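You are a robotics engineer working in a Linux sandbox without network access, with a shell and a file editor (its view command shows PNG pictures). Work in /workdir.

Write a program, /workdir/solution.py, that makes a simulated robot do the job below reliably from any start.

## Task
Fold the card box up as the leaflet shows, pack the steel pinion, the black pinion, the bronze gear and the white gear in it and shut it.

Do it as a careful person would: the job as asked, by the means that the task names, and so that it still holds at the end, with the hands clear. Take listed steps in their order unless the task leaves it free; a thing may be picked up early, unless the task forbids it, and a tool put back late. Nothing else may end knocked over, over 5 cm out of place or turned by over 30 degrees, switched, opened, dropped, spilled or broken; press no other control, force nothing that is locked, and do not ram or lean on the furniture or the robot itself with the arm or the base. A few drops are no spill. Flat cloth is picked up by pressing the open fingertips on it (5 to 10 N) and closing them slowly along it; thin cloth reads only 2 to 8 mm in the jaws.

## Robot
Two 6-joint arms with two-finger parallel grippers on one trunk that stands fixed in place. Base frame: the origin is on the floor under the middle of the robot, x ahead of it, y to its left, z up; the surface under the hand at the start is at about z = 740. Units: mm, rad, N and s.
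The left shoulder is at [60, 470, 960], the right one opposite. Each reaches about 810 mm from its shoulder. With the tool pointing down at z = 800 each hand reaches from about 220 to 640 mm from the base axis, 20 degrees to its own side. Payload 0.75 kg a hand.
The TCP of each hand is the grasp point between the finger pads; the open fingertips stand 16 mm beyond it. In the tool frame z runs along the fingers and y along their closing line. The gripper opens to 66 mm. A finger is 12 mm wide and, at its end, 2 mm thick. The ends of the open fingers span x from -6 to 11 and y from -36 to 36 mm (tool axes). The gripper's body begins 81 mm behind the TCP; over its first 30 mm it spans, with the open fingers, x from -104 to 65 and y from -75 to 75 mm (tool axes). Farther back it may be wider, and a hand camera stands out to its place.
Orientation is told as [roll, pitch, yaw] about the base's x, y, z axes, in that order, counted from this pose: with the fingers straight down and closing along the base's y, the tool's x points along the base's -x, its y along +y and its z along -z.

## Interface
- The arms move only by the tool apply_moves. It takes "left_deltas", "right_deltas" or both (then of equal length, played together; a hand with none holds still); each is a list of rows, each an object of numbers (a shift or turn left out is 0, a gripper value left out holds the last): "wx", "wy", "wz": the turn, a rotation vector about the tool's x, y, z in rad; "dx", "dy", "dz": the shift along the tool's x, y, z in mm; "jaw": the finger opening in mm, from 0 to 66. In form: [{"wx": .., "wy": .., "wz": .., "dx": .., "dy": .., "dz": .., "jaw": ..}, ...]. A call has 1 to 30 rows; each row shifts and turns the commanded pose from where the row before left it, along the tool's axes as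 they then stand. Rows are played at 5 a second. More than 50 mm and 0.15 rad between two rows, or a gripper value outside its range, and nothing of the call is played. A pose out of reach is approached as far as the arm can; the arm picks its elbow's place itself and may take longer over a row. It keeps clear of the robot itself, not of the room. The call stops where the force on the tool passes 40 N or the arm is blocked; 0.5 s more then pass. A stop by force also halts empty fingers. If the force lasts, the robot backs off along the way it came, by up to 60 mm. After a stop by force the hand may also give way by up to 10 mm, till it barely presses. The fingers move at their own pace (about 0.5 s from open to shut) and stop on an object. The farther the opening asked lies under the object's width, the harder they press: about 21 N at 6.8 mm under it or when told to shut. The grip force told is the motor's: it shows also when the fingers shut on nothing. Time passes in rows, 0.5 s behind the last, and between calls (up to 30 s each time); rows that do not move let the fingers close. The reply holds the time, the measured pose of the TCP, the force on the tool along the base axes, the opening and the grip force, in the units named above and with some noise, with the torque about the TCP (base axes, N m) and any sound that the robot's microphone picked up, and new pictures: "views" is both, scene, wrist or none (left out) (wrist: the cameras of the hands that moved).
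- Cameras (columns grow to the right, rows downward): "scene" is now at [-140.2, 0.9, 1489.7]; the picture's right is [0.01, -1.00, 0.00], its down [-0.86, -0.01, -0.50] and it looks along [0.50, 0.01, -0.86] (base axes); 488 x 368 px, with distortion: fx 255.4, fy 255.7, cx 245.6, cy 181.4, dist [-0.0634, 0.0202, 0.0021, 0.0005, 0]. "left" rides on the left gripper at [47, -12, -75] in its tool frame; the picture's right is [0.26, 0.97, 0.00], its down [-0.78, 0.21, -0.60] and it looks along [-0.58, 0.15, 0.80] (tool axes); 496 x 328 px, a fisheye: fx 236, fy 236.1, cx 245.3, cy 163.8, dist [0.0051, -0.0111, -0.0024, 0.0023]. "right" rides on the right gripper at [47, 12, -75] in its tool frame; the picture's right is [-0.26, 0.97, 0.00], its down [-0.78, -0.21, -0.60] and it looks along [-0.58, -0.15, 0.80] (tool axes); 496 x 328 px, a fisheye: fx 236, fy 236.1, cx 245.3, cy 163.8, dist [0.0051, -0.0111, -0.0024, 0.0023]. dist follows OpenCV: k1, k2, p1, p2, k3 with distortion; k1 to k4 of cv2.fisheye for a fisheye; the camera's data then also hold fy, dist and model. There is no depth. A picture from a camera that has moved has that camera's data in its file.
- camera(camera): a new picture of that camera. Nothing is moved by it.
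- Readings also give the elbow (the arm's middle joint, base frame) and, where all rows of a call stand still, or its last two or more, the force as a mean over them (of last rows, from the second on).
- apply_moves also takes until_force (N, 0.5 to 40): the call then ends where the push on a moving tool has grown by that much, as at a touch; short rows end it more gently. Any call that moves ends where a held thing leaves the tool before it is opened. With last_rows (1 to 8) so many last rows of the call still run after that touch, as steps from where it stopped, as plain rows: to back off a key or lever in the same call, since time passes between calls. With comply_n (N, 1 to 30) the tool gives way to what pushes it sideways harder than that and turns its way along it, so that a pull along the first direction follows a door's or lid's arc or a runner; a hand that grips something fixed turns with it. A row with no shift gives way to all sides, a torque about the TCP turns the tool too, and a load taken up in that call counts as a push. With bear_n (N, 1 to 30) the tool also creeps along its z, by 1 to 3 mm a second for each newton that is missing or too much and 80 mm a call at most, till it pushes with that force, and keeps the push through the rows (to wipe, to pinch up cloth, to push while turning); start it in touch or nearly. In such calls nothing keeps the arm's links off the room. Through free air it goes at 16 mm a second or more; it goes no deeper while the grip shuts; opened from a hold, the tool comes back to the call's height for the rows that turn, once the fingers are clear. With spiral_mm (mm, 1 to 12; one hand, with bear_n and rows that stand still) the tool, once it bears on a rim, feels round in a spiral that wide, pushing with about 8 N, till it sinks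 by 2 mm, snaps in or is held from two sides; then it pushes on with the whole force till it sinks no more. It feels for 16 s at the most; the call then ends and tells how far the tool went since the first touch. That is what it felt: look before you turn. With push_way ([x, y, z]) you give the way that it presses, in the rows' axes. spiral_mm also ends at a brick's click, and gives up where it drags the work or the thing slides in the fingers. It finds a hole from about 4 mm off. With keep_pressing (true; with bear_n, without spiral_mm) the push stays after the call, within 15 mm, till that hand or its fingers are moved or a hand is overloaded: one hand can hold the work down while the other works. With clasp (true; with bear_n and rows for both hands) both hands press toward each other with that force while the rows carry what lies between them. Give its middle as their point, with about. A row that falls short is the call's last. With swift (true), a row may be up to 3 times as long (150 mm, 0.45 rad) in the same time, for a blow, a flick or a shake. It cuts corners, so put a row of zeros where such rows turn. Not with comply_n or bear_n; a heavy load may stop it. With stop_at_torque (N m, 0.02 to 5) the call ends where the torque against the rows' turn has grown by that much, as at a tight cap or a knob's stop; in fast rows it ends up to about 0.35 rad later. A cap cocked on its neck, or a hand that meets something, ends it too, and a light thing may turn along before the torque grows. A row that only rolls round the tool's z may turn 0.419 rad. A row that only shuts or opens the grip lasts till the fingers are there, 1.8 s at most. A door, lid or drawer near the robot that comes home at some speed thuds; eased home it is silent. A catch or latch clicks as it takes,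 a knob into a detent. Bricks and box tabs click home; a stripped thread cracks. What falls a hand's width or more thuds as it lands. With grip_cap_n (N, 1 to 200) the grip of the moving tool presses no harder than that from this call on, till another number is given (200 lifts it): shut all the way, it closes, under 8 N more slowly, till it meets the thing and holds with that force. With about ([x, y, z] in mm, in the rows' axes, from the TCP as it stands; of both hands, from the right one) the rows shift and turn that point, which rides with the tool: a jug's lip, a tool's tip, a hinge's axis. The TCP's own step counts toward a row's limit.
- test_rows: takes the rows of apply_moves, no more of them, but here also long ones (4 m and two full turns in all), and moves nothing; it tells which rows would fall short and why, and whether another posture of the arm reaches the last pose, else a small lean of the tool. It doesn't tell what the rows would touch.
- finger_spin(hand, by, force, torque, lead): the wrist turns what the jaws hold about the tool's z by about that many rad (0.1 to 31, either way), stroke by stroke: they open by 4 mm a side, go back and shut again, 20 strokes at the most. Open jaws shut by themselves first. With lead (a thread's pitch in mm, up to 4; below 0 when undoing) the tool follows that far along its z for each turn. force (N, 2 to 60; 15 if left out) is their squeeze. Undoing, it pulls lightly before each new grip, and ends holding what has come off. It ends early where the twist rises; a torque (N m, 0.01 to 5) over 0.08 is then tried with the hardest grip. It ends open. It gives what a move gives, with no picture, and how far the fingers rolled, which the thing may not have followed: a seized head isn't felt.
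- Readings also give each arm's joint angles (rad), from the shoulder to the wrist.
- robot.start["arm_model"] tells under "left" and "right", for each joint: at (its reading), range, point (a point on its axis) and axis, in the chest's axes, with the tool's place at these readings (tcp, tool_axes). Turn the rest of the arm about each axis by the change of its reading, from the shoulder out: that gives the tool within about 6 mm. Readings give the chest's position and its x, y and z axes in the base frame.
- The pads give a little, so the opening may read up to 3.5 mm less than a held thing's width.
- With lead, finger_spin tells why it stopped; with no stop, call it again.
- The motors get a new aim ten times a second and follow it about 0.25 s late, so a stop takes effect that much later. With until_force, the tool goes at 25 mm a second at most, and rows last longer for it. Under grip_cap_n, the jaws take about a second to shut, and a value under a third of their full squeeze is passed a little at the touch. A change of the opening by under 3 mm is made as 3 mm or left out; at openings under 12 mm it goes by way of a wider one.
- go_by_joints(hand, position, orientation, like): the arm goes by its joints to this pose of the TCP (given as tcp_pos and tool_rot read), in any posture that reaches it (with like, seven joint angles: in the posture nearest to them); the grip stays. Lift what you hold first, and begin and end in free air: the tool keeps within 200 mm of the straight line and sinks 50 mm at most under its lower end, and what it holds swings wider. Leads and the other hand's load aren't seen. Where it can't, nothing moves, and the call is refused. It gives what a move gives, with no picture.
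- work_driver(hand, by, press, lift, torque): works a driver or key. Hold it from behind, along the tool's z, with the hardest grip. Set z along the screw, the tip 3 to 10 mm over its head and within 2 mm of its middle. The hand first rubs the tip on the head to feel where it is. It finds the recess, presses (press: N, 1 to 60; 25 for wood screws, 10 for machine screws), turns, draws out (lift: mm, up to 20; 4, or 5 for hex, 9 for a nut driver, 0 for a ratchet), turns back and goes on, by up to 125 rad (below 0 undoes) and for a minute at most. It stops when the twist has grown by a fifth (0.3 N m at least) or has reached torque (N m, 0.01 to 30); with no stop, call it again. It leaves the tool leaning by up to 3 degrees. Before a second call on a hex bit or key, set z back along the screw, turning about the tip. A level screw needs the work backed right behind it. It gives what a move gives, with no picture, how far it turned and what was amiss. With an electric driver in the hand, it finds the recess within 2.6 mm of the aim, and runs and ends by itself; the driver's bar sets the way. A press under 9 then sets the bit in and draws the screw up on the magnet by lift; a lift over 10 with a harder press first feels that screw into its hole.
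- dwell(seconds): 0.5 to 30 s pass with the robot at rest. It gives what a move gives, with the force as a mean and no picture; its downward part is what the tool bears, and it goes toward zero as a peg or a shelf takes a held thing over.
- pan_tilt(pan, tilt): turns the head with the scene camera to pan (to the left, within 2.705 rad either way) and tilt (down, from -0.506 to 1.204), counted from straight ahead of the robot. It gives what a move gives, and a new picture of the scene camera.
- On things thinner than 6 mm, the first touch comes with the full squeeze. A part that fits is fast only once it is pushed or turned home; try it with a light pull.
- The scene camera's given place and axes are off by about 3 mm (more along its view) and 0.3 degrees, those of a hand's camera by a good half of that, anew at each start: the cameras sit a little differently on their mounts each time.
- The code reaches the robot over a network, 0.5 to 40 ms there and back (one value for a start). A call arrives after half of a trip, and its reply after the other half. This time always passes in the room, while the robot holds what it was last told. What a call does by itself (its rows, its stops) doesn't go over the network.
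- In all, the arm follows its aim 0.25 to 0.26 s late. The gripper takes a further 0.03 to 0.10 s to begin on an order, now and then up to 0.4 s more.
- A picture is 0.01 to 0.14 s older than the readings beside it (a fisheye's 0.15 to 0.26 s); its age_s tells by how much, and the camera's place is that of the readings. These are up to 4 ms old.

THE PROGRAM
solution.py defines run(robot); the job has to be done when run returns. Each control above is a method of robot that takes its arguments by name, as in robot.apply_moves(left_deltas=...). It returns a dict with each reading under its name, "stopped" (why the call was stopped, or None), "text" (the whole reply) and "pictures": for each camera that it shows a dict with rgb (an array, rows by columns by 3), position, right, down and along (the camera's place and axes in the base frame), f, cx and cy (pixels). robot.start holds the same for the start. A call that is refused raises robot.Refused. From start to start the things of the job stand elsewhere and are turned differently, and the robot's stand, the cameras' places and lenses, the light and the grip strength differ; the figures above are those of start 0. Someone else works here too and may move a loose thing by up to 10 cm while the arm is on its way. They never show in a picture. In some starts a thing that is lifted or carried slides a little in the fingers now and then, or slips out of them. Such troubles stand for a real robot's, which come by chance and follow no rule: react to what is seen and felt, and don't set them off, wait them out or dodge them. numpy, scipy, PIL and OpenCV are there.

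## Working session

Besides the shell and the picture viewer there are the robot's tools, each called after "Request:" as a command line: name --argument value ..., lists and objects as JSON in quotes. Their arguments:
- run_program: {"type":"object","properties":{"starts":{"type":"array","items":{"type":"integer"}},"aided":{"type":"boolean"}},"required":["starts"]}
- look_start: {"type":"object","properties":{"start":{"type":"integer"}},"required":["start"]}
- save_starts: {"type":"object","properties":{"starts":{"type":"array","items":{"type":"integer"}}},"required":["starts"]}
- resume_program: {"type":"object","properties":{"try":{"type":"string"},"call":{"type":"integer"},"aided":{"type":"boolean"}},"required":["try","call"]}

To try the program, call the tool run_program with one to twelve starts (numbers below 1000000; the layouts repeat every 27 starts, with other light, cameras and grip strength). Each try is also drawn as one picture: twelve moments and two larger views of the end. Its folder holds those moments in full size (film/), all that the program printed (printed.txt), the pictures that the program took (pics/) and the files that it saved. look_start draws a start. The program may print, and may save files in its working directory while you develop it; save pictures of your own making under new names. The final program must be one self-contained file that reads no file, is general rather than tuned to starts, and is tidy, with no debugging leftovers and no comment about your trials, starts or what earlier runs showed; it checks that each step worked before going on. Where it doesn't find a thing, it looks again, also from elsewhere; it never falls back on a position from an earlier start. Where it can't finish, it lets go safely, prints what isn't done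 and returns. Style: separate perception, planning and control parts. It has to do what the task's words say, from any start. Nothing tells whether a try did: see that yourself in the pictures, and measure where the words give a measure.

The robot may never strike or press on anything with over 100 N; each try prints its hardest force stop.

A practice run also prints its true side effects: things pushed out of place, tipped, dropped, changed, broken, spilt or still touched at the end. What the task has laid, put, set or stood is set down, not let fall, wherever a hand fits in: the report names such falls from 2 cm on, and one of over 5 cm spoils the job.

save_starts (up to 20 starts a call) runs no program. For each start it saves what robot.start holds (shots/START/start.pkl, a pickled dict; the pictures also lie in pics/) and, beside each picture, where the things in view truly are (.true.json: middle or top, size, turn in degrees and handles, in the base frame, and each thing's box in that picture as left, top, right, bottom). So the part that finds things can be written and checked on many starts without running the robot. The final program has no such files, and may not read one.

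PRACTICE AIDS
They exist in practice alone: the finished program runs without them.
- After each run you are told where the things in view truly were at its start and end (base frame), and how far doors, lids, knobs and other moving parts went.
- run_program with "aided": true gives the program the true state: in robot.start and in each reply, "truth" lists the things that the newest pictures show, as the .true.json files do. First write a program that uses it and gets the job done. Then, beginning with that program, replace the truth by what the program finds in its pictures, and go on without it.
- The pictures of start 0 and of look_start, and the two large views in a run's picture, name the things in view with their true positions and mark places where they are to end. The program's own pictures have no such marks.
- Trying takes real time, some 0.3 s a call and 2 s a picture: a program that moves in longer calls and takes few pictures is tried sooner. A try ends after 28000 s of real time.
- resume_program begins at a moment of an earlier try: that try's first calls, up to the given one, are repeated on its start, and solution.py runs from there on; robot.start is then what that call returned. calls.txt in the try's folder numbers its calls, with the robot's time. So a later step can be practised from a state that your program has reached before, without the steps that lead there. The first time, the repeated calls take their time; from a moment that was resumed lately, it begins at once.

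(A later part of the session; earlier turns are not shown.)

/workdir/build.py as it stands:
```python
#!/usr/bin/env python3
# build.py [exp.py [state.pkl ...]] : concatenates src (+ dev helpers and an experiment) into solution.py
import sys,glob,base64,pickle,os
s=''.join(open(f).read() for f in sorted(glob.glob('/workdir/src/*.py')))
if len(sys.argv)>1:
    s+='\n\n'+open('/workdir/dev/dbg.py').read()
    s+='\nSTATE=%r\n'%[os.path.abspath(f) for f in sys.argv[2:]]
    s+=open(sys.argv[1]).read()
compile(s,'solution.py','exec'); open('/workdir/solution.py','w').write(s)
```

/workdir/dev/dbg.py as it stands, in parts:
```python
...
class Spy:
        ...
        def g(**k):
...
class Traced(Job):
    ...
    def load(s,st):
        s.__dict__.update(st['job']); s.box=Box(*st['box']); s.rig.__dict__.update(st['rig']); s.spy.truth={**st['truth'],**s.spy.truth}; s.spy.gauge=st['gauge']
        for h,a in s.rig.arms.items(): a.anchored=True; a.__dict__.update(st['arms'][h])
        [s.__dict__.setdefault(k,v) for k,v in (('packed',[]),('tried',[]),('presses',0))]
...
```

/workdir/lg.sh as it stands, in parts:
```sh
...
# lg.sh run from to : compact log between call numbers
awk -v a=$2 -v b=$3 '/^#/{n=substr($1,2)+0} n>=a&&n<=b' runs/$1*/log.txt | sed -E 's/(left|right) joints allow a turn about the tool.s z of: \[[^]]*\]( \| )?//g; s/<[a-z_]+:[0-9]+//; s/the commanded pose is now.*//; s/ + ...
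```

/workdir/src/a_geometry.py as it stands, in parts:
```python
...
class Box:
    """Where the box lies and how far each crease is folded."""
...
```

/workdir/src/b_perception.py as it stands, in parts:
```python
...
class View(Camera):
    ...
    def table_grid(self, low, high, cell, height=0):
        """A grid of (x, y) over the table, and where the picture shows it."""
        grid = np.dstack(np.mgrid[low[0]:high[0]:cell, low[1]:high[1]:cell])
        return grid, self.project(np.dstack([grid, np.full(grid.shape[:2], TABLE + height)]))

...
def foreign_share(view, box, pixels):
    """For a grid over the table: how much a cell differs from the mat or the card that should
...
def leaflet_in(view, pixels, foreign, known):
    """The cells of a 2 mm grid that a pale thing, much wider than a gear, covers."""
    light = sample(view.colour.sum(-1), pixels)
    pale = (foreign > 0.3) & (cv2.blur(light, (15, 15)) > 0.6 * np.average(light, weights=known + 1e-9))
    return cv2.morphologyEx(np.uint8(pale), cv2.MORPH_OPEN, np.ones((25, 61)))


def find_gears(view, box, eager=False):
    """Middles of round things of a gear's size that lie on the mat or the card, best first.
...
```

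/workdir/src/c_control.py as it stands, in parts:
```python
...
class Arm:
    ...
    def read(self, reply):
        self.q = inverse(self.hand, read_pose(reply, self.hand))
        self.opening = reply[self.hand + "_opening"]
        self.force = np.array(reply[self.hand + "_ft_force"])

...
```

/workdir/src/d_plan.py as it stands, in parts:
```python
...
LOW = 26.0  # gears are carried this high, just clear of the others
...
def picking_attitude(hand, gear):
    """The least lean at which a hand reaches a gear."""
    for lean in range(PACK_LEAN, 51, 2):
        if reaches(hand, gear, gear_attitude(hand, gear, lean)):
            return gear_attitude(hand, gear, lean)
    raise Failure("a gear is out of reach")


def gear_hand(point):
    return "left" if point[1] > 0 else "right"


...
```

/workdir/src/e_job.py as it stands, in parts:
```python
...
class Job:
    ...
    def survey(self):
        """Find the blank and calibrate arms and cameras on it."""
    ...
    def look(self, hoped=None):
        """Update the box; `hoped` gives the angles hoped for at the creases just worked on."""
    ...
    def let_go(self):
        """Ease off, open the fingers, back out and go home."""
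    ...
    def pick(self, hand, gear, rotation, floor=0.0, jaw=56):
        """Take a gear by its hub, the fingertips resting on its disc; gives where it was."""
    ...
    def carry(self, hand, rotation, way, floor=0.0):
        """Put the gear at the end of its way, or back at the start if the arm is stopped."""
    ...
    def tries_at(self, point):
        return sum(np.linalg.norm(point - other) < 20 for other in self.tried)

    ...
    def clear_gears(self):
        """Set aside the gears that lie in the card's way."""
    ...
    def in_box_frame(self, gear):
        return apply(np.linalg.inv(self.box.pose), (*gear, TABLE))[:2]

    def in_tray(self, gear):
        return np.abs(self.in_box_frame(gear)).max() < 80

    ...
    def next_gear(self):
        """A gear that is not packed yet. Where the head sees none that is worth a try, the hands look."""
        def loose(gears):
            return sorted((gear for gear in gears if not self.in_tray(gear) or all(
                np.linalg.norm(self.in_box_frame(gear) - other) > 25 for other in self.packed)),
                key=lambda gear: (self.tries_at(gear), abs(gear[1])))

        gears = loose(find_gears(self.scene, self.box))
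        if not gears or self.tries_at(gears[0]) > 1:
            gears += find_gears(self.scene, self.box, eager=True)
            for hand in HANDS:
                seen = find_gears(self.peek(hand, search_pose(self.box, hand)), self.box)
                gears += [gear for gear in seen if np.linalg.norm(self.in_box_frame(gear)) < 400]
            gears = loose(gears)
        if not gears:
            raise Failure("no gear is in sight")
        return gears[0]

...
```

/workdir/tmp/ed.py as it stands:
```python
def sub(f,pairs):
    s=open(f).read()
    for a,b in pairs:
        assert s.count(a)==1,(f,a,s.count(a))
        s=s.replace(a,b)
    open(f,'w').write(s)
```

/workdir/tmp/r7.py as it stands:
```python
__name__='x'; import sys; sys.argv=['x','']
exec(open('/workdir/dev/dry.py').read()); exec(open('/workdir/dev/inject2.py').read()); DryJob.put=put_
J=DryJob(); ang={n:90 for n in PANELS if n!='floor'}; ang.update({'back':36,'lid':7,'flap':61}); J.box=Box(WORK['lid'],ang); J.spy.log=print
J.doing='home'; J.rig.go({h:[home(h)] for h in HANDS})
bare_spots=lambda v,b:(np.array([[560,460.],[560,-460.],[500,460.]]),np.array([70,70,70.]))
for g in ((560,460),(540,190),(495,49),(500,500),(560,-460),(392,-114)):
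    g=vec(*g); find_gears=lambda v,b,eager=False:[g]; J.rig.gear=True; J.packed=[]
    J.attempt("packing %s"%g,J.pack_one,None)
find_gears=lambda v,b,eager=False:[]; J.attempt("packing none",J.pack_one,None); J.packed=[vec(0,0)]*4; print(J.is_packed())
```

Request:
run_program --starts '[1002,1003,1005,1010]' --aided true

```text
start 1002: the program ran to its end; ended at 1247 s after 648 calls; force stops 0; side effects: none; picture: runs/072_start1002/film.png
truly, at the start (base frame, mm): card box middle [270.0, 21.0, 741.0], turned -7.0 degrees; steel pinion middle [547.0, 135.0, 749.0], turned -158.0 degrees; card box inside top [271.0, 22.0, 743.0], turned -7.0 degrees; black pinion middle [518.0, 214.0, 749.0], turned -46.0 degrees; bronze gear middle [522.0, 19.0, 749.0], turned -79.0 degrees; white gear middle [442.0, -157.0, 749.0], turned 41.0 degrees; card box right lid wing middle [393.0, 222.0, 741.0], turned to 0.0 degrees (shut 90.0, open 0.0); card box lid middle [296.0, 230.0, 741.0], turned to 0.0 degrees (shut 90.0, open 0.0); card box right back ear middle [391.0, 114.0, 741.0], turned to 0.0 degrees (shut 90.0, open 0.0); card box back wall middle [284.0, 128.0, 741.0], turned to -0.0 degrees (shut 90.0, open 0.0); card box lid flap middle [308.0, 328.0, 741.0], turned to 0.0 degrees (shut 90.0, open 0.0); card box left lid wing middle [200.0, 245.0, 741.0], turned to 0.0 degrees (shut 90.0, open 0.0); card box right front ear middle [365.0, -99.0, 741.0], turned to -0.0 degrees (shut 90.0, open 0.0); card box left back ear middle [176.0, 140.0, 741.0], turned to 0.0 degrees (shut 90.0, open 0.0); card box front wall middle [257.0, -87.0, 741.0], turned to -0.0 degrees (shut 90.0, open 0.0); card box wall top middle [254.0, -116.0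, 741.0], turned to -0.0 degrees (shut 90.0, open 0.0)
truly, at the end (base frame, mm): steel pinion middle [321.0, -15.0, 752.0], turned -158.0 degrees
truly, parts that move: card box right lid wing turns from 90 (shut) to 0 (open) degrees: 0 at the start, 0 to 151.3 on the way, 89.8 at the end; card box lid turns from 90 (shut) to 0 (open) degrees: 0 at the start, -1.8 to 92.9 on the way, 92.9 at the end; card box right back ear turns from 90 (shut) to 0 (open) degrees: 0 at the start, -60.8 to 147 on the way, 89.5 at the end; card box back wall turns from 90 (shut) to 0 (open) degrees: -0 at the start, -0.1 to 90.6 on the way, 87.6 at the end; card box lid flap turns from 90 (shut) to 0 (open) degrees: 0 at the start, -36.9 to 118.1 on the way, 86.8 at the end; card box left lid wing turns from 90 (shut) to 0 (open) degrees: 0 at the start, -0.4 to 150.9 on the way, 89.5 at the end; card box right front ear turns from 90 (shut) to 0 (open) degrees: -0 at the start, -60.9 to 147.6 on the way, 89.6 at the end; card box left back ear turns from 90 (shut) to 0 (open) degrees: 0 at the start, -68.4 to 147.2 on the way, 89.5 at the end
setting the gears aside: the gear is no longer there
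packing the gears: INJECTED drop
packing the gears: INJECTED drop
packing the gears: INJECTED drop
packing the gears: INJECTED drop
DONE
calls 648 pics 89 t 1247 real 1129 {'the gears aside': 5, 'the gears': 8}

start 1003: the program ran to its end; ended at 1253 s after 660 calls; force stops 0; side effects: none; picture: runs/072_start1003/film.png
truly, at the start (base frame, mm): card box middle [314.0, -128.0, 741.0], turned -4.0 degrees; steel pinion middle [552.0, 177.0, 749.0], turned -133.0 degrees; card box inside top [315.0, -126.0, 743.0], turned -4.0 degrees; black pinion middle [550.0, 8.0, 749.0], turned 88.0 degrees; bronze gear middle [575.0, -92.0, 749.0], turned 60.0 degrees; white gear middle [495.0, -227.0, 749.0], turned -151.0 degrees; card box lid middle [329.0, 83.0, 741.0], turned to 0.0 degrees (shut 90.0, open 0.0); card box right lid wing middle [426.0, 80.0, 741.0], turned to 0.0 degrees (shut 90.0, open 0.0); card box lid flap middle [335.0, 181.0, 741.0], turned to 0.0 degrees (shut 90.0, open 0.0); card box left lid wing middle [232.0, 93.0, 741.0], turned to 0.0 degrees (shut 90.0, open 0.0); card box back wall middle [322.0, -20.0, 741.0], turned to -0.0 degrees (shut 90.0, open 0.0); card box right back ear middle [429.0, -28.0, 741.0], turned to 0.0 degrees (shut 90.0, open 0.0); card box left back ear middle [214.0, -13.0, 741.0], turned to 0.0 degrees (shut 90.0, open 0.0); card box front wall middle [307.0, -236.0, 741.0], turned to -0.0 degrees (shut 90.0, open 0.0); card box right side middle [422.0, -135.0, 741.0], turned to -0.0 degrees (shut 90.0, open 0.0); card box wall top middle [305.0, -266.0, 741.0], turned to -0.0 degrees (shut 90.0, open 0.0)
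truly, at the end (base frame, mm): black pinion middle [323.0, 52.0, 752.0], turned 92.0 degrees
truly, parts that move: card box lid turns from 90 (shut) to 0 (open) degrees: 0 at the start, -1.6 to 92.6 on the way, 92.6 at the end; card box right lid wing turns from 90 (shut) to 0 (open) degrees: 0 at the start, 0 to 152.6 on the way, 89.7 at the end; card box lid flap turns from 90 (shut) to 0 (open) degrees: 0 at the start, -36.9 to 107.9 on the way, 87.1 at the end; card box left lid wing turns from 90 (shut) to 0 (open) degrees: 0 at the start, -0.3 to 151.8 on the way, 89.6 at the end; card box back wall turns from 90 (shut) to 0 (open) degrees: -0 at the start, -0.1 to 90.5 on the way, 87.6 at the end; card box right back ear turns from 90 (shut) to 0 (open) degrees: 0 at the start, -47 to 145 on the way, 89.5 at the end; card box left back ear turns from 90 (shut) to 0 (open) degrees: 0 at the start, -67.5 to 146.9 on the way, 86.5 at the end; card box front wall turns from 90 (shut) to 0 (open) degrees: -0 at the start, -0.1 to 90.5 on the way, 89.5 at the end
packing the gears: no gear is in the fingers
packing the gears: INJECTED drop
packing the gears: INJECTED drop
packing the gears: INJECTED drop
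packing the gears: INJECTED drop
DONE
calls 660 pics 89 t 1253 real 1128 {'the gears aside': 4, 'the gears': 9}

start 1005: the program ran to its end; ended at 1268 s after 648 calls; force stops 0; side effects: none; picture: runs/072_start1005/film.png
truly, at the start (base frame, mm): card box middle [307.0, -43.0, 741.0], turned 30.0 degrees; steel pinion middle [496.0, 214.0, 749.0], turned -101.0 degrees; card box inside top [306.0, -42.0, 743.0], turned 30.0 degrees; black pinion middle [531.0, 133.0, 749.0], turned 158.0 degrees; bronze gear middle [532.0, 1.0, 749.0], turned -80.0 degrees; white gear middle [533.0, -75.0, 749.0], turned 6.0 degrees; card box front wall middle [361.0, -138.0, 741.0], turned to -0.0 degrees (shut 90.0, open 0.0); card box wall top middle [376.0, -163.0, 741.0], turned to -0.0 degrees (shut 90.0, open 0.0); card box inner wall middle [390.0, -189.0, 741.0], turned to -0.0 degrees (shut 90.0, open 0.0); card box left front ear middle [267.0, -190.0, 741.0], turned to -0.0 degrees (shut 90.0, open 0.0); card box right front ear middle [454.0, -83.0, 741.0], turned to -0.0 degrees (shut 90.0, open 0.0); card box left side middle [213.0, -97.0, 741.0], turned to -0.0 degrees (shut 90.0, open 0.0); card box right side middle [401.0, 10.0, 741.0], turned to -0.0 degrees (shut 90.0, open 0.0); card box right lid wing middle [285.0, 191.0, 741.0], turned to 0.0 degrees (shut 90.0, open 0.0); card box right back ear middle [348.0, 103.0, 741.0], turned to 0.0 degrees (shut 90.0, open 0.0); card box back wall middle [254.0, 50.0, 741.0], turned to -0.0 degrees (shut 90.0, open 0.0)
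truly, at the end (base frame, mm): black pinion middle [330.0, -24.0, 752.0], turned 157.0 degrees
truly, parts that move: card box front wall turns from 90 (shut) to 0 (open) degrees: -0 at the start, -0.2 to 90.5 on the way, 89.5 at the end; card box wall top turns from 90 (shut) to 0 (open) degrees: -0 at the start, -0.2 to 97.6 on the way, 90.5 at the end; card box inner wall turns from 90 (shut) to 0 (open) degrees: -0 at the start, -0 to 98.2 on the way, 88.7 at the end; card box left front ear turns from 90 (shut) to 0 (open) degrees: -0 at the start, -65.8 to 147.7 on the way, 89.6 at the end; card box right front ear turns from 90 (shut) to 0 (open) degrees: -0 at the start, -59.7 to 145.4 on the way, 89.6 at the end; card box left side turns from 90 (shut) to 0 (open) degrees: -0 at the start, -0 to 157.1 on the way, 89.8 at the end; card box right side turns from 90 (shut) to 0 (open) degrees: -0 at the start, -0 to 155.3 on the way, 89.8 at the end; card box right lid wing turns from 90 (shut) to 0 (open) degrees: 0 at the start, 0 to 151.8 on the way, 89.6 at the end
packing the gears: INJECTED drop
packing the gears: INJECTED drop
packing the gears: stopped in row 5 (left hand): the held thing left the tool; the commanded pose is now the measured one
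packing the gears: INJECTED drop
packing the gears: the gear is no longer there
DONE
calls 648 pics 89 t 1268 real 1167 {'the gears aside': 4, 'the gears': 10}

start 1010: the program ran to its end; ended at 1241 s after 648 calls; force stops 0; side effects: none; picture: runs/072_start1010/film.png
truly, at the start (base frame, mm): card box middle [342.0, -103.0, 741.0], turned 9.0 degrees; steel pinion middle [508.0, 215.0, 749.0], turned -77.0 degrees; card box inside top [342.0, -101.0, 743.0], turned 9.0 degrees; black pinion middle [473.0, 148.0, 749.0], turned -107.0 degrees; bronze gear middle [500.0, -1.0, 749.0], turned -25.0 degrees; white gear middle [521.0, -77.0, 749.0], turned 4.0 degrees; card box lid middle [308.0, 105.0, 741.0], turned to 0.0 degrees (shut 90.0, open 0.0); card box right lid wing middle [403.0, 125.0, 741.0], turned to 0.0 degrees (shut 90.0, open 0.0); card box front wall middle [360.0, -210.0, 741.0], turned to -0.0 degrees (shut 90.0, open 0.0); card box left side middle [235.0, -121.0, 741.0], turned to -0.0 degrees (shut 90.0, open 0.0); card box lid flap middle [291.0, 202.0, 741.0], turned to 0.0 degrees (shut 90.0, open 0.0); card box wall top middle [365.0, -239.0, 741.0], turned to -0.0 degrees (shut 90.0, open 0.0); card box left front ear middle [253.0, -227.0, 741.0], turned to -0.0 degrees (shut 90.0, open 0.0); card box back wall middle [324.0, 4.0, 741.0], turned to -0.0 degrees (shut 90.0, open 0.0); card box right side middle [449.0, -85.0, 741.0], turned to -0.0 degrees (shut 90.0, open 0.0); card box left lid wing middle [211.0, 93.0, 741.0], turned to 0.0 degrees (shut 90.0, open 0.0)
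truly, at the end (base frame, mm): steel pinion middle [323.0, 34.0, 752.0], turned -75.0 degrees
truly, parts that move: card box lid turns from 90 (shut) to 0 (open) degrees: 0 at the start, -1.8 to 91.3 on the way, 91.3 at the end; card box right lid wing turns from 90 (shut) to 0 (open) degrees: 0 at the start, 0 to 152.2 on the way, 89.1 at the end; card box front wall turns from 90 (shut) to 0 (open) degrees: -0 at the start, -0.2 to 90.6 on the way, 89.5 at the end; card box left side turns from 90 (shut) to 0 (open) degrees: -0 at the start, -0 to 156.9 on the way, 89.5 at the end; card box lid flap turns from 90 (shut) to 0 (open) degrees: 0 at the start, -36.6 to 117.1 on the way, 88.3 at the end; card box wall top turns from 90 (shut) to 0 (open) degrees: -0 at the start, -0.2 to 97.6 on the way, 90.1 at the end; card box left front ear turns from 90 (shut) to 0 (open) degrees: -0 at the start, -65.4 to 146.1 on the way, 89.6 at the end; card box back wall turns from 90 (shut) to 0 (open) degrees: -0 at the start, -2.1 to 90.5 on the way, 87.5 at the end
packing the gears: INJECTED drop
packing the gears: INJECTED drop
packing the gears: INJECTED drop
packing the gears: INJECTED drop
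DONE
calls 648 pics 87 t 1241 real 1109 {'the gears aside': 4, 'the gears': 8}
```

```bash
cd /workdir && cat > tmp/gears.py <<'EOF'
import sys,glob,pickle,numpy as np
for r in sorted(sum([glob.glob('/workdir/runs/'+a) for a in sys.argv[1:]],[])):
    st=pickle.load(open(sorted(glob.glob(r+'/state_*.pkl'))[-1],'rb')); T=st['truth']; c=np.array(T['card box']['centre'])
    print(r.split('/')[-1],' '.join('%s(%d,%d,%d;%d)'%(g[:2],*(np.array(T[g]['centre'])-c),T[g].get('tilt',0)) for g in ('steel pinion','black pinion','bronze gear','white gear')))
EOF
python tmp/gears.py '072_*'; for s in 1002 1005; do echo == $s; grep -n "packing the gears\|setting the gears\|!!\|INJ\| st(\| bl(\| br(\| wh(" runs/072_start$s/log.txt | sed -E 's/ F\([^)]*\)//g' | cut -c1-170 | awk 'NR>0' | grep -v "^[0-9]*:== " | tail -42; done | grep -o "== 100.*\|#[0-9]* [a-z_]*:\|!!.*\|INJ.*\|\(st\|bl\|br\|wh\|box\)([^)]*)" | tr '\n' ' ' | fold -w 220
```

```text
072_start1002 st(-34,-25,11;0) bl(-32,33,11;0) br(35,34,11;0) wh(34,-23,11;0)
072_start1003 st(31,30,11;0) bl(-31,33,11;0) br(-28,-24,11;0) wh(34,-26,11;0)
072_start1005 st(33,33,11;0) bl(-29,-24,11;0) br(-33,35,11;0) wh(30,-23,11;0)
072_start1010 st(-30,34,11;0) bl(31,29,11;0) br(-30,-26,11;0) wh(36,-27,11;0)
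== 1002 #94 put: st(492,509,756,0) #95 put: st(496,511,758,0) #96 put: st(493,511,749,0) #108 put: br(538,381,754,0) #109 put: br(544,381,756,0) #110 put: br(544,381,750,0) #512 pick: br(542,380,750,0) #513 carry: br(537
,185,760,0) #514 carry: br(539,186,749,0) INJECTED drop lane [543.4 185. ] !!  INJECTED drop #524 pick: br(542,189,750,0) #525 carry: br(507,77,760,0) #526 carry: br(502,78,749,0) INJECTED drop lane [514.4  72.1] !!  INJ
ECTED drop #538 pick: br(504,79,750,0) #539 carry: br(384,30,761,1) #540 carry: br(384,30,752,0) INJECTED drop tray [389.9  28.6] !!  INJECTED drop #550 pick: br(382,31,753,0) #551 put: br(384,39,753,1) #552 put: br(390,
44,760,0) #553 put: br(389,43,752,0) #566 put: bl(322,43,758,0) #567 put: bl(322,43,756,0) #569 put: bl(322,42,758,0) #570 put: bl(322,43,753,0) #583 carry: wh(432,-208,761,0) #584 carry: wh(434,-211,749,0) INJECTED drop
 lane [ 437.5 -209.3] !!  INJECTED drop #595 put: wh(383,-13,757,0) #596 put: wh(387,-13,758,0) #597 put: wh(388,-13,752,0) #612 put: st(321,-12,785,0) #613 put: st(320,-12,755,0) #614 put: st(322,-14,759,0) #615 put: st
(321,-14,752,0) #626 lower_lid: br(389,45,752,0) wh(388,-11,752,0) #636 tuck_flap: wh(389,-13,752,0) == 1005 INJECTED drop lane [529.7 183.5] !!  INJECTED drop #505 carry: bl(517,100,762,0) #506 carry: bl(517,100,749,0) 
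INJECTED drop lane [520.3  98.8] !!  INJECTED drop #517 pick: bl(516,102,750,0) #518 carry: bl(512,90,749,0) !!  stopped in row 5 (left hand): the held thing left the tool; the commanded pose is now the measured one #531
 carry: wh(484,-316,758,0) #532 carry: wh(485,-317,749,0) INJECTED drop lane [ 487.7 -314. ] !!  INJECTED drop #544 put: wh(388,-15,756,1) #545 put: wh(389,-12,760,0) #546 put: wh(388,-15,756,0) #547 put: wh(389,-12,760,
0) #548 put: wh(389,-14,757,0) #549 put: wh(388,-15,752,0) #550 put: wh(387,-13,752,0) #562 put: st(389,44,756,1) #563 put: st(390,42,758,0) #564 put: st(390,42,752,0) #575 pick: br(472,470,750,0) #576 put: br(324,45,785
,0) #577 put: br(323,45,755,0) #578 put: br(325,43,757,0) #580 put: br(324,44,752,0) #586 pick: bl(540,30,749,0) !!  the gear is no longer there #598 put: bl(556,459,754,1) #599 put: bl(558,458,755,0) #600 put: bl(559,45
9,757,1) #601 put: bl(558,458,750,1) #612 pick: bl(556,457,750,0) #613 put: bl(326,-14,757,0) #616 put: bl(327,-15,752,0) #625 lower_lid: box(357,13,1,0) st(389,45,752,0) bl(328,-12,752,0) br(323,46,752,0) wh(387,-10,752
,0) #627 lower_lid: st(389,47,752,0) br(323,48,752,0) #630 lower_lid: box(358,14,1,0) st(391,46,753,0) bl(330,-11,753,0) br(325,47,753,0) #631 lower_lid: wh(389,-11,752,0) #636 tuck_flap: box(359,0,0,0) st(392,33,752,0) 
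bl(330,-24,752,0) br(326,35,752,0) wh(389,-23,752,0) 
```

```bash
cd /workdir && cp -r src bak/src_072; sed -n '/^#96 /,/^#112 /p' runs/072_start1002/log.txt | cut -c1-190; grep -n "br(" runs/072_start1002/log.txt | head -4 | cut -c1-60,150-260; sed -n '/^#577 /,/^#600 /p' runs/072_start1005/log.txt | cut -c1-160
```

```text
#96 put:1332<carry:1339  L(164,511,10) e(-1,0,-2) F(8,0,11) j23 st(493,511,749,0) 
#97 put:1333<carry:1339  L(165,512,12) e(1,0,1) F(-2,-2,-6) j35  
#98 put:1334<carry:1339  L(165,512,86) e(0,1,1) F(-2,-1,-6) j35  
#99 let_go:1260<clear_gears:1369  L(165,511,87) e(-1,0,1) F(0,0,-7) j35  
#100 let_go:1262<clear_gears:1369  L(-38,500,171) e(0,1,1) F(10,1,-2) j66  
#101 look:1208<clear_gears:1369 pic scene  
   LOOK (275,20,-7.2) err(0.0,-0.1,0.0)  
== 101 t166 setting the gears aside
#102 pick:1307<park:1356  L(252,26,77) e(-1,1,-0) F(-13,13,2) j66  
#103 pick:1307<park:1356 pic left  
#104 pick:1313<park:1356  L(252,26,17) e(-1,1,-1) F(3,-2,4) j56  
#105 pick:1314<park:1356  L(252,26,15) e(-2,1,-3) F(4,-1,3) j31  
#106 pick:1315<park:1356  L(252,26,12) e(-2,1,-2) F(6,-5,9) j31  
#107 pick:1316<park:1356  L(251,27,12) e(-1,0,0) F(15,-14,-3) j23  
#108 put:1329<carry:1339  L(223,388,16) e(-6,-1,-4) F(4,-1,3) j23 br(538,381,754,0) 
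#109 put:1329<carry:1339  L(229,389,19) e(0,0,-1) F(-10,1,2) j23 br(544,381,756,0) 
#110 put:1332<carry:1339  L(229,390,12) e(0,1,-2) F(3,0,6) j23 br(544,381,750,0) 
#111 put:1333<carry:1339  L(232,392,14) e(2,2,2) F(2,-1,-6) j35  
#112 put:1334<carry:1339  L(231,392,88) e(1,3,1) F(1,-1,-6) j35  
1:#1 survey:1171  L(-31,496,167) e(0,-3,-3) F(1,-1,6) j66 R( fW=0 nW=0 fB=0 nB=0 fF=-0 st(547,135,749,0) bl(518,214,749,0) br(522,19,749,0) wh(442,-157,749,0) 
120:#108 put:1329<carry:1339  L(223,388,16) e(-6,-1,-4) F(4,
121:#109 put:1329<carry:1339  L(229,389,19) e(0,0,-1) F(-10,
122:#110 put:1332<carry:1339  L(229,390,12) e(0,1,-2) F(3,0,
#577 put:1329<carry:1339  L(-32,35,18) e(-1,2,-4) F(2,-4,3) j23 br(323,45,755,0) 
#578 put:1329<carry:1339  L(-31,32,19) e(0,0,-2) F(-1,3,-8) j23 br(325,43,757,0) 
#579 put:1329<carry:1339  L(-30,32,20) e(0,0,-2) F(2,-4,-7) j23  
#580 put:1332<carry:1339  L(-31,34,15) e(-1,2,-1) F(5,-5,9) j23 br(324,44,752,0) 
#581 put:1333<carry:1339  L(-30,33,15) e(1,0,0) F(3,-3,-5) j35  
#582 put:1334<carry:1339  L(-31,33,85) e(-1,1,-0) F(0,2,-8) j35  
#583 let_go:1260<pack:1125  L(-31,32,88) e(0,0,3) F(-2,0,-6) j35  
#584 let_go:1262<pack:1125  L(-51,511,171) e(-1,1,1) F(1,0,5) j66  
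#585 look:1208<pack:1125 pic scene  
   LOOK (358,13,0.7) err(0.1,1.7,-0.1) Fr=87 Rim=90 In=90 Bk=35 Lid=-1 Fl=62 fS=92 fW=92 fB=91[+4?] fF=83[-7?] nS=91 nW=89 nB=87 nF=87 
== 585 t1138 packing the gears
#586 pick:1307<pack_one:1411  L(156,77,75) e(0,0,-1) F(4,-2,5) j66 bl(540,30,749,0) 
#587 pick:1307<pack_one:1411 pic left  
!!  the gear is no longer there
#588 let_go:1260<pack:1125  L(156,77,73) e(0,0,-2) F(-2,1,3) j66  
#589 let_go:1262<pack:1125  L(-50,511,170) e(0,1,-0) F(1,-2,5) j66  
#590 look:1208<pack:1125 pic scene  
   LOOK (357,13,0.6) err(-0.2,1.7,-0.2) Fr=87 Rim=90 In=90 Bk=35 Lid=-1 Fl=62 fS=91 fW=92 fB=91[+4?] fF=83[-7?] nS=91 nW=89 nB=87 nF=87 
== 590 t1150 packing the gears
#591 pick:1307<park:1356  L(186,20,76) e(0,3,-1) F(-15,14,2) j66  
#592 pick:1307<park:1356 pic left  
#593 pick:1313<park:1356  L(186,20,16) e(0,2,-1) F(0,0,4) j56  
#594 pick:1313<park:1356  L(187,18,18) e(1,0,1) F(-17,16,3) j56  
#595 pick:1314<park:1356  L(187,17,18) e(1,0,1) F(-3,4,4) j31  
#596 pick:1315<park:1356  L(186,18,12) e(0,1,-2) F(7,-6,6) j31  
#597 pick:1316<park:1356  L(186,18,14) e(0,-1,2) F(8,-8,-4) j23  
#598 put:1329<carry:1339  L(209,444,17) e(-3,1,-3) F(-8,-1,4) j23 bl(556,459,754,1) 
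#599 put:1329<carry:1339  L(211,444,18) e(-1,0,-2) F(-1,1,-8) j23 bl(558,458,755,0) 
#600 put:1329<carry:1339  L(213,444,19) e(0,1,-1) F(-4,0,-8) j23 bl(559,459,757,1) 
```

```bash
cd /workdir && sed -n 104,126p runs/071_start1002/calls.txt | tr '\n' ';'; cat > dev/e20.py <<'EOF'

MOST=9
def script(job):
    job.survey(); job.clear_gears()
EOF
./build.py dev/e20.py
```

```text
104 166.9 s apply_moves;105 168.2 s apply_moves;106 169.4 s apply_moves;107 174.3 s apply_moves;108 174.3 s camera;109 179.0 s apply_moves;110 179.0 s camera;111 179.9 s apply_moves;112 181.3 s apply_moves;113 184.4 s apply_moves;114 185.4 s apply_moves;115 186.5 s apply_moves;116 191.1 s apply_moves;117 192.2 s apply_moves;118 196.7 s apply_moves;119 196.8 s camera;120 201.9 s apply_moves;121 201.9 s camera;122 202.8 s apply_moves;123 204.2 s apply_moves;124 206.1 s apply_moves;125 207.1 s apply_moves;126 208.2 s apply_moves;
```

Request:
resume_program --try "071_start1002" --call 119 --aided true

```text
start 1002: the program ran to its end; ended at 304 s after 65 calls; force stops 0; side effects: none; picture: runs/073_start1002/film.png
truly, at the start (base frame, mm): card box middle [270.0, 21.0, 741.0], turned -7.0 degrees; steel pinion middle [547.0, 135.0, 749.0], turned -158.0 degrees; card box inside top [271.0, 22.0, 743.0], turned -7.0 degrees; black pinion middle [518.0, 214.0, 749.0], turned -46.0 degrees; bronze gear middle [522.0, 19.0, 749.0], turned -79.0 degrees; white gear middle [442.0, -157.0, 749.0], turned 41.0 degrees; card box right lid wing middle [393.0, 222.0, 741.0], turned to 0.0 degrees (shut 90.0, open 0.0); card box lid middle [296.0, 230.0, 741.0], turned to 0.0 degrees (shut 90.0, open 0.0); card box right back ear middle [391.0, 114.0, 741.0], turned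 to 0.0 degrees (shut 90.0, open 0.0); card box back wall middle [284.0, 128.0, 741.0], turned to -0.0 degrees (shut 90.0, open 0.0); card box lid flap middle [308.0, 328.0, 741.0], turned to 0.0 degrees (shut 90.0, open 0.0); card box left lid wing middle [200.0, 245.0, 741.0], turned to 0.0 degrees (shut 90.0, open 0.0); card box right front ear middle [365.0, -99.0, 741.0], turned to -0.0 degrees (shut 90.0, open 0.0); card box left back ear middle [176.0, 140.0, 741.0], turned to 0.0 degrees (shut 90.0, open 0.0); card box front wall middle [257.0, -87.0, 741.0], turned to -0.0 degrees (shut 90.0, open 0.0); card box wall top middle [254.0, -116.0, 741.0], turned to -0.0 degrees (shut 90.0, open 0.0)
truly, at the end (base frame, mm): card box middle [387.0, 41.0, 742.0], turned -3.0 degrees; steel pinion middle [492.0, 513.0, 749.0], turned -160.0 degrees; card box inside top [387.0, 43.0, 743.0], turned -3.0 degrees; black pinion middle [554.0, 462.0, 749.0], turned -45.0 degrees; bronze gear middle [539.0, 387.0, 749.0], turned -77.0 degrees; white gear middle [557.0, -457.0, 749.0], turned 41.0 degrees; card box lid flap middle [401.0, 350.0, 742.0], turned to 0.3 degrees (shut 90.0, open 0.0); card box left lid wing middle [299.0, 260.0, 742.0], turned to 0.3 degrees (shut 90.0, open 0.0); card box lid middle [397.0, 252.0, 741.0], turned to 0.1 degrees (shut 90.0, open 0.0); card box right lid wing middle [494.0, 251.0, 742.0], turned to 0.3 degrees (shut 90.0, open 0.0); card box left back ear middle [284.0, 153.0, 742.0], turned to -0.0 degrees (shut 90.0, open 0.0); card box back wall middle [392.0, 149.0, 742.0], turned to -0.1 degrees (shut 90.0, open 0.0); card box inner wall middle [380.0, -127.0, 742.0], turned to -0.0 degrees (shut 90.0, open 0.0)
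truly, parts that move: card box right lid wing turns from 90 (shut) to 0 (open) degrees: 0 at the start, 0 to 0.3 on the way, 0.3 at the end; card box lid turns from 90 (shut) to 0 (open) degrees: 0 at the start, 0 to 0.1 on the way, 0.1 at the end; card box right back ear turns from 90 (shut) to 0 (open) degrees: 0 at the start, 0 to 0 on the way, -0 at the end; card box back wall turns from 90 (shut) to 0 (open) degrees: -0 at the start, -0.1 to -0 on the way, -0.1 at the end; card box lid flap turns from 90 (shut) to 0 (open) degrees: 0 at the start, 0 to 0.3 on the way, 0.3 at the end; card box left lid wing turns from 90 (shut) to 0 (open) degrees: 0 at the start, 0 to 0.3 on the way, 0.3 at the end; card box right front ear turns from 90 (shut) to 0 (open) degrees: -0 at the start, -0 to 0.1 on the way, 0.1 at the end; card box left back ear turns from 90 (shut) to 0 (open) degrees: 0 at the start, 0 to 0 on the way, -0 at the end
DONE
calls 65 pics 25 t 304 real 100 {}
```

```bash
cd /workdir && cat > dev/e20.py <<'EOF'

MOST=9
def leaflet_spots(v,b):
    grid,pixels=v.table_grid((100,-660),(900,660),2.0,7); fo,kn=foreign_share(v,b,pixels)
    L=leaflet_in(v,pixels,fo,kn)*(kn>0.5)*(np.abs(grid[...,1])<330)*(grid[...,0]>500)*(grid[...,0]<700)
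    cols=np.flatnonzero(L.any(0))[15:-15]; gears=find_gears(v,b); out=[]
    for g in sorted(gears,key=lambda g:-g[0]):
        c=cols[np.argmin(np.abs(grid[0,cols,1]-g[1]))]; q=grid[np.flatnonzero(L[:,c])[0],c]-(24,0)
        if all(np.linalg.norm(q-o)>70 for o in [o for o in gears if o is not g]+[x[1] for x in out]): out.append((g,q))
    return out[:2]
def script(job):
    job.survey()
    for g,q in leaflet_spots(job.scene,job.box):
        try:
            h=gear_hand(q); R=max((picking_attitude(h,p) for p in (g,q)),key=lean_of); g=job.pick(h,g,R); job.carry(h,R,[(g,LOW),(q,LOW)]); print('set at',q)
        except Failure as e: print('could not set',q,e)
        job.let_go(); job.look()
    print('strict',len(find_gears(job.scene,job.box)),'eager',len(find_gears(job.scene,job.box,True)))
    job.clear_gears()
EOF
cat > tmp/r8.py <<'EOF'
exec(open('/workdir/dev/off.py').read()); exec(open('/workdir/dev/e20.py').read())
for r in sorted(glob.glob('runs/072_start*'))+['runs/066_start115']:
    d=load(sorted(glob.glob(r+'/look_*.pkl'))[0]); print(r,leaflet_spots(d['views'][0],Box(d['place'])))
EOF
python tmp/r8.py; ./build.py dev/e20.py
```

```text
runs/072_start1002 [(array([551.5, 132.2]), array([580., 132.])), (array([526.1,  17.3]), array([580.,  18.]))]
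runs/072_start1003 [(array([579.2, -92. ]), array([630., -92.])), (array([554.7, 175.4]), array([636., 160.]))]
runs/072_start1005 [(array([532.7, -73.5]), array([564., -74.])), (array([532.3,   2.3]), array([568.,   2.]))]
runs/072_start1010 [(array([522.4, -76.8]), array([544., -76.])), (array([511. , 214.1]), array([552., 214.]))]
runs/066_start115 [(array([498.2,  47.5]), array([544.,  48.])), (array([494.9, -33.6]), array([558., -34.]))]
```

Request:
run_program --starts '[1002,1005,1010]' --aided true

```text
start 1002: the program ran to its end; ended at 236 s after 147 calls; force stops 0; side effects: none; picture: runs/074_start1002/film.png
truly, at the start (base frame, mm): card box middle [270.0, 21.0, 741.0], turned -7.0 degrees; steel pinion middle [547.0, 135.0, 749.0], turned -158.0 degrees; card box inside top [271.0, 22.0, 743.0], turned -7.0 degrees; black pinion middle [518.0, 214.0, 749.0], turned -46.0 degrees; bronze gear middle [522.0, 19.0, 749.0], turned -79.0 degrees; white gear middle [442.0, -157.0, 749.0], turned 41.0 degrees; card box right lid wing middle [393.0, 222.0, 741.0], turned to 0.0 degrees (shut 90.0, open 0.0); card box lid middle [296.0, 230.0, 741.0], turned to 0.0 degrees (shut 90.0, open 0.0); card box right back ear middle [391.0, 114.0, 741.0], turned to 0.0 degrees (shut 90.0, open 0.0); card box back wall middle [284.0, 128.0, 741.0], turned to -0.0 degrees (shut 90.0, open 0.0); card box lid flap middle [308.0, 328.0, 741.0], turned to 0.0 degrees (shut 90.0, open 0.0); card box left lid wing middle [200.0, 245.0, 741.0], turned to 0.0 degrees (shut 90.0, open 0.0); card box right front ear middle [365.0, -99.0, 741.0], turned to -0.0 degrees (shut 90.0, open 0.0); card box left back ear middle [176.0, 140.0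, 741.0], turned to 0.0 degrees (shut 90.0, open 0.0); card box front wall middle [257.0, -87.0, 741.0], turned to -0.0 degrees (shut 90.0, open 0.0); card box wall top middle [254.0, -116.0, 741.0], turned to -0.0 degrees (shut 90.0, open 0.0)
truly, at the end (base frame, mm): card box middle [270.0, 21.0, 741.0], turned -7.0 degrees; steel pinion middle [480.0, 480.0, 749.0], turned -158.0 degrees; card box inside top [271.0, 22.0, 743.0], turned -7.0 degrees; black pinion middle [555.0, 459.0, 749.0], turned -44.0 degrees; bronze gear middle [576.0, 382.0, 749.0], turned -82.0 degrees; white gear middle [561.0, -459.0, 749.0], turned 42.0 degrees; card box lid flap middle [308.0, 328.0, 741.0], turned to 0.0 degrees (shut 90.0, open 0.0); card box lid middle [296.0, 230.0, 741.0], turned to 0.0 degrees (shut 90.0, open 0.0); card box right lid wing middle [393.0, 222.0, 741.0], turned to 0.0 degrees (shut 90.0, open 0.0); card box inner wall middle [250.0, -146.0, 741.0], turned to -0.0 degrees (shut 90.0, open 0.0); card box back wall middle [284.0, 128.0, 741.0], turned to -0.0 degrees (shut 90.0, open 0.0); card box wall top middle [254.0, -116.0, 741.0], turned to -0.0 degrees (shut 90.0, open 0.0)
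truly, parts that move: card box right lid wing turns from 90 (shut) to 0 (open) degrees: 0 at the start, 0 to 0 on the way, 0 at the end; card box lid turns from 90 (shut) to 0 (open) degrees: 0 at the start, 0 to 0 on the way, 0 at the end; card box right back ear turns from 90 (shut) to 0 (open) degrees: 0 at the start, 0 to 0 on the way, 0 at the end; card box back wall turns from 90 (shut) to 0 (open) degrees: -0 at the start, -0 to -0 on the way, -0 at the end; card box lid flap turns from 90 (shut) to 0 (open) degrees: 0 at the start, 0 to 0 on the way, 0 at the end; card box left lid wing turns from 90 (shut) to 0 (open) degrees: 0 at the start, 0 to 0 on the way, 0 at the end; card box right front ear turns from 90 (shut) to 0 (open) degrees: -0 at the start, -0 to -0 on the way, -0 at the end; card box left back ear turns from 90 (shut) to 0 (open) degrees: 0 at the start, 0 to 0 on the way, 0 at the end
set at [580. 132.]
set at [580.  16.]
strict 2 eager 4
DONE
calls 147 pics 35 t 236 real 208 {'the gears aside': 4}

start 1005: the program ran to its end; ended at 247 s after 152 calls; force stops 0; side effects: none; picture: runs/074_start1005/film.png
truly, at the start (base frame, mm): card box middle [307.0, -43.0, 741.0], turned 30.0 degrees; steel pinion middle [496.0, 214.0, 749.0], turned -101.0 degrees; card box inside top [306.0, -42.0, 743.0], turned 30.0 degrees; black pinion middle [531.0, 133.0, 749.0], turned 158.0 degrees; bronze gear middle [532.0, 1.0, 749.0], turned -80.0 degrees; white gear middle [533.0, -75.0, 749.0], turned 6.0 degrees; card box front wall middle [361.0, -138.0, 741.0], turned to -0.0 degrees (shut 90.0, open 0.0); card box wall top middle [376.0, -163.0, 741.0], turned to -0.0 degrees (shut 90.0, open 0.0); card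 box inner wall middle [390.0, -189.0, 741.0], turned to -0.0 degrees (shut 90.0, open 0.0); card box left front ear middle [267.0, -190.0, 741.0], turned to -0.0 degrees (shut 90.0, open 0.0); card box right front ear middle [454.0, -83.0, 741.0], turned to -0.0 degrees (shut 90.0, open 0.0); card box left side middle [213.0, -97.0, 741.0], turned to -0.0 degrees (shut 90.0, open 0.0); card box right side middle [401.0, 10.0, 741.0], turned to -0.0 degrees (shut 90.0, open 0.0); card box right lid wing middle [285.0, 191.0, 741.0], turned to 0.0 degrees (shut 90.0, open 0.0); card box right back ear middle [348.0, 103.0, 741.0], turned to 0.0 degrees (shut 90.0, open 0.0); card box back wall middle [254.0, 50.0, 741.0], turned to -0.0 degrees (shut 90.0, open 0.0)
truly, at the end (base frame, mm): card box middle [307.0, -43.0, 741.0], turned 30.0 degrees; steel pinion middle [560.0, 457.0, 749.0], turned -103.0 degrees; card box inside top [306.0, -42.0, 743.0], turned 30.0 degrees; black pinion middle [479.0, 467.0, 749.0], turned 157.0 degrees; bronze gear middle [539.0, 376.0, 749.0], turned -83.0 degrees; white gear middle [555.0, -459.0, 749.0], turned 6.0 degrees; card box right lid wing middle [285.0, 191.0, 741.0], turned to 0.0 degrees (shut 90.0, open 0.0); card box left front ear middle [267.0, -190.0, 741.0], turned to -0.0 degrees (shut 90.0, open 0.0); card box inner wall middle [390.0, -189.0, 741.0], turned to -0.0 degrees (shut 90.0, open 0.0); card box wall top middle [376.0, -163.0, 741.0], turned to -0.0 degrees (shut 90.0, open 0.0); card box front wall middle [361.0, -138.0, 741.0], turned to -0.0 degrees (shut 90.0, open 0.0); card box lid middle [202.0, 140.0, 741.0], turned to -0.0 degrees (shut 90.0, open 0.0)
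truly, parts that move: card box front wall turns from 90 (shut) to 0 (open) degrees: -0 at the start, -0 to -0 on the way, -0 at the end; card box wall top turns from 90 (shut) to 0 (open) degrees: -0 at the start, -0 to -0 on the way, -0 at the end; card box inner wall turns from 90 (shut) to 0 (open) degrees: -0 at the start, -0 to -0 on the way, -0 at the end; card box left front ear turns from 90 (shut) to 0 (open) degrees: -0 at the start, -0 to -0 on the way, -0 at the end; card box right front ear turns from 90 (shut) to 0 (open) degrees: -0 at the start, -0 to -0 on the way, -0 at the end; card box left side turns from 90 (shut) to 0 (open) degrees: -0 at the start, -0 to -0 on the way, -0 at the end; card box right side turns from 90 (shut) to 0 (open) degrees: -0 at the start, -0 to -0 on the way, -0 at the end; card box right lid wing turns from 90 (shut) to 0 (open) degrees: 0 at the start, 0 to 0 on the way, 0 at the end
set at [564. -74.]
set at [570.   2.]
strict 3 eager 4
DONE
calls 152 pics 35 t 247 real 217 {'the gears aside': 4}

start 1010: the program ran to its end; ended at 233 s after 144 calls; force stops 0; side effects: none; picture: runs/074_start1010/film.png
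truly, at the start (base frame, mm): card box middle [342.0, -103.0, 741.0], turned 9.0 degrees; steel pinion middle [508.0, 215.0, 749.0], turned -77.0 degrees; card box inside top [342.0, -101.0, 743.0], turned 9.0 degrees; black pinion middle [473.0, 148.0, 749.0], turned -107.0 degrees; bronze gear middle [500.0, -1.0, 749.0], turned -25.0 degrees; white gear middle [521.0, -77.0, 749.0], turned 4.0 degrees; card box lid middle [308.0, 105.0, 741.0], turned to 0.0 degrees (shut 90.0, open 0.0); card box right lid wing middle [403.0, 125.0, 741.0], turned to 0.0 degrees (shut 90.0, open 0.0); card box front wall middle [360.0, -210.0, 741.0], turned to -0.0 degrees (shut 90.0, open 0.0); card box left side middle [235.0, -121.0, 741.0], turned to -0.0 degrees (shut 90.0, open 0.0); card box lid flap middle [291.0, 202.0, 741.0], turned to 0.0 degrees (shut 90.0, open 0.0); card box wall top middle [365.0, -239.0, 741.0], turned to -0.0 degrees (shut 90.0, open 0.0); card box left front ear middle [253.0, -227.0, 741.0], turned to -0.0 degrees (shut 90.0, open 0.0); card box back wall middle [324.0, 4.0, 741.0], turned to -0.0 degrees (shut 90.0, open 0.0); card box right side middle [449.0, -85.0, 741.0], turned to -0.0 degrees (shut 90.0, open 0.0); card box left lid wing middle [211.0, 93.0, 741.0], turned to 0.0 degrees (shut 90.0, open 0.0)
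truly, at the end (base frame, mm): card box middle [342.0, -103.0, 741.0], turned 9.0 degrees; steel pinion middle [557.0, 462.0, 749.0], turned -76.0 degrees; card box inside top [342.0, -101.0, 743.0], turned 9.0 degrees; black pinion middle [542.0, 384.0, 749.0], turned -107.0 degrees; bronze gear middle [475.0, -481.0, 749.0], turned -26.0 degrees; white gear middle [559.0, -459.0, 749.0], turned 2.0 degrees; card box inner wall middle [370.0, -268.0, 741.0], turned to -0.0 degrees (shut 90.0, open 0.0); card box wall top middle [365.0, -239.0, 741.0], turned to -0.0 degrees (shut 90.0, open 0.0); card box left front ear middle [253.0, -227.0, 741.0], turned to -0.0 degrees (shut 90.0, open 0.0); card box front wall middle [360.0, -210.0, 741.0], turned to -0.0 degrees (shut 90.0, open 0.0); card box lid flap middle [291.0, 202.0, 741.0], turned to 0.0 degrees (shut 90.0, open 0.0); card box right front ear middle [466.0, -191.0, 741.0], turned to -0.0 degrees (shut 90.0, open 0.0); card box left side middle [235.0, -121.0, 741.0], turned to -0.0 degrees (shut 90.0, open 0.0); card box right lid wing middle [403.0, 125.0, 741.0], turned to 0.0 degrees (shut 90.0, open 0.0)
truly, parts that move: card box lid turns from 90 (shut) to 0 (open) degrees: 0 at the start, 0 to 0 on the way, 0 at the end; card box right lid wing turns from 90 (shut) to 0 (open) degrees: 0 at the start, 0 to 0 on the way, 0 at the end; card box front wall turns from 90 (shut) to 0 (open) degrees: -0 at the start, -0 to -0 on the way, -0 at the end; card box left side turns from 90 (shut) to 0 (open) degrees: -0 at the start, -0 to -0 on the way, -0 at the end; card box lid flap turns from 90 (shut) to 0 (open) degrees: 0 at the start, 0 to 0 on the way, 0 at the end; card box wall top turns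 from 90 (shut) to 0 (open) degrees: -0 at the start, -0 to -0 on the way, -0 at the end; card box left front ear turns from 90 (shut) to 0 (open) degrees: -0 at the start, -0 to -0 on the way, -0 at the end; card box back wall turns from 90 (shut) to 0 (open) degrees: -0 at the start, -0 to -0 on the way, -0 at the end
set at [544. -76.]
set at [552. 214.]
strict 2 eager 4
DONE
calls 144 pics 35 t 233 real 197 {'the gears aside': 4}
```

```bash
cd /workdir && python - <<'EOF'
exec(open('/workdir/tmp/ed.py').read())
sub('/workdir/src/e_job.py',[
('''        """A gear that is not packed yet. Where the head sees none that is worth a try, the hands look."""
        def loose(gears):
            return sorted((gear for gear in gears if not self.in_tray(gear) or all(
                np.linalg.norm(self.in_box_frame(gear) - other) > 25 for other in self.packed)),
                key=lambda gear: (self.tries_at(gear), abs(gear[1])))

''','''        """A gear that is not packed yet. If the head sees none worth a try, the hands look too."""
        def is_loose(gear):
            return all(np.linalg.norm(self.in_box_frame(gear) - slot) > 25 for slot in self.packed)

        def loose(gears):
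            return sorted(filter(is_loose, gears), key=lambda gear: (self.tries_at(gear), abs(gear[1])))

''')])
EOF
awk 'length>108 {print FILENAME":"FNR": "$0}' src/*.py; sed -n '/def tries_at/,/Leaflet steps 2/p' src/e_job.py; python tmp/r7.py | tail -3; python dev/dry.py zzz | tail -1; ./build.py; cp solution.py bak/solution_075.py; cp -r src bak/src_075
```

```text
    def tries_at(self, point):
        return sum(np.linalg.norm(point - other) < 20 for other in self.tried)

    def park(self, gear):
        self.tried.append(gear)
        hand = gear_hand(gear)
        rotation = picking_attitude(hand, gear)
        spot = parking_spot(hand, gear, rotation, *bare_spots(self.scene, self.box), swept_area(self.box))
        gear = self.pick(hand, gear, rotation)
        self.carry(hand, rotation, [(gear, LOW), (spot, LOW)])

    def clear_gears(self):
        """Set aside the gears that lie in the card's way."""
        def in_the_way():
            area, gears = swept_area(self.box), find_gears(self.scene, self.box)
            if len(gears) < GEAR_COUNT:
                gears = find_gears(self.scene, self.box, eager=True)[:GEAR_COUNT]
            return sorted((gear for gear in gears if self.tries_at(gear) < 3
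                           and (area.query(gear)[0] < 44 or abs(gear[1]) < 300)),
                          key=lambda gear: -abs(gear[1]))

        self.attempt("setting the gears aside", lambda: self.park(in_the_way()[0]),
                     lambda: not in_the_way(), 12)

    def in_box_frame(self, gear):
        return apply(np.linalg.inv(self.box.pose), (*gear, TABLE))[:2]

    def in_tray(self, gear):
        return np.abs(self.in_box_frame(gear)).max() < 80

    def is_packed(self):
        return len(self.packed) >= GEAR_COUNT and all(
            self.in_tray(gear) or self.tries_at(gear) > 1 for gear in find_gears(self.scene, self.box))

    def next_gear(self):
        """A gear that is not packed yet. If the head sees none worth a try, the hands look too."""
        def is_loose(gear):
            return all(np.linalg.norm(self.in_box_frame(gear) - slot) > 25 for slot in self.packed)

        def loose(gears):
            return sorted(filter(is_loose, gears), key=lambda gear: (self.tries_at(gear), abs(gear[1])))

        gears = loose(find_gears(self.scene, self.box))
        if not gears or self.tries_at(gears[0]) > 1:
            gears += find_gears(self.scene, self.box, eager=True)
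            for hand in HANDS:
                seen = find_gears(self.peek(hand, search_pose(self.box, hand)), self.box)
                gears += [gear for gear in seen if np.linalg.norm(self.in_box_frame(gear)) < 400]
            gears = loose(gears)
        if not gears:
            raise Failure("no gear is in sight")
        return gears[0]

    def pack_one(self):
        self.fetch()
        gear = self.next_gear()
        if self.in_tray(gear):
            return self.reseat(gear)
        hand = gear_hand(gear)
        rotation = gear_attitude(hand, self.box.place[:2], PACK_LEAN)
        if not reaches(hand, gear, rotation, 0):
            return self.park(gear)
        self.tried.append(gear)
        slot = free_slot(SLOTS[hand], self.packed)
        gear = self.pick(hand, gear, rotation)
        self.carry(hand, rotation, packing_way(self.box, hand, gear, slot), CARD)
        self.packed.append(slot)

    def reseat(self, gear):
        """Set a gear that has slipped into the box properly in a slot, if the fingers have room."""
        slot = self.in_box_frame(gear)
        if self.tries_at(gear) < 2 and np.abs(slot - (0, 3)).max() < 43:
            self.tried.append(gear)
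            rotation = gear_attitude("right", self.box.place[:2], PACK_LEAN)
            nearest = sorted(SLOTS["right"], key=lambda other: np.linalg.norm(other - slot))
            slot = free_slot(nearest, self.packed)
            way = self.pick("right", gear, rotation, CARD, 36), apply(self.box.pose, (*slot, 0))[:2]
            self.carry("right", rotation, [(point, LOW + CARD) for point in way], CARD)
        self.packed.append(slot)

    # Leaflet steps 2 and 3: side walls and ears
packing none t 130 calls 59
FAILURE no gear is in sight
True
t 940 calls 374
```

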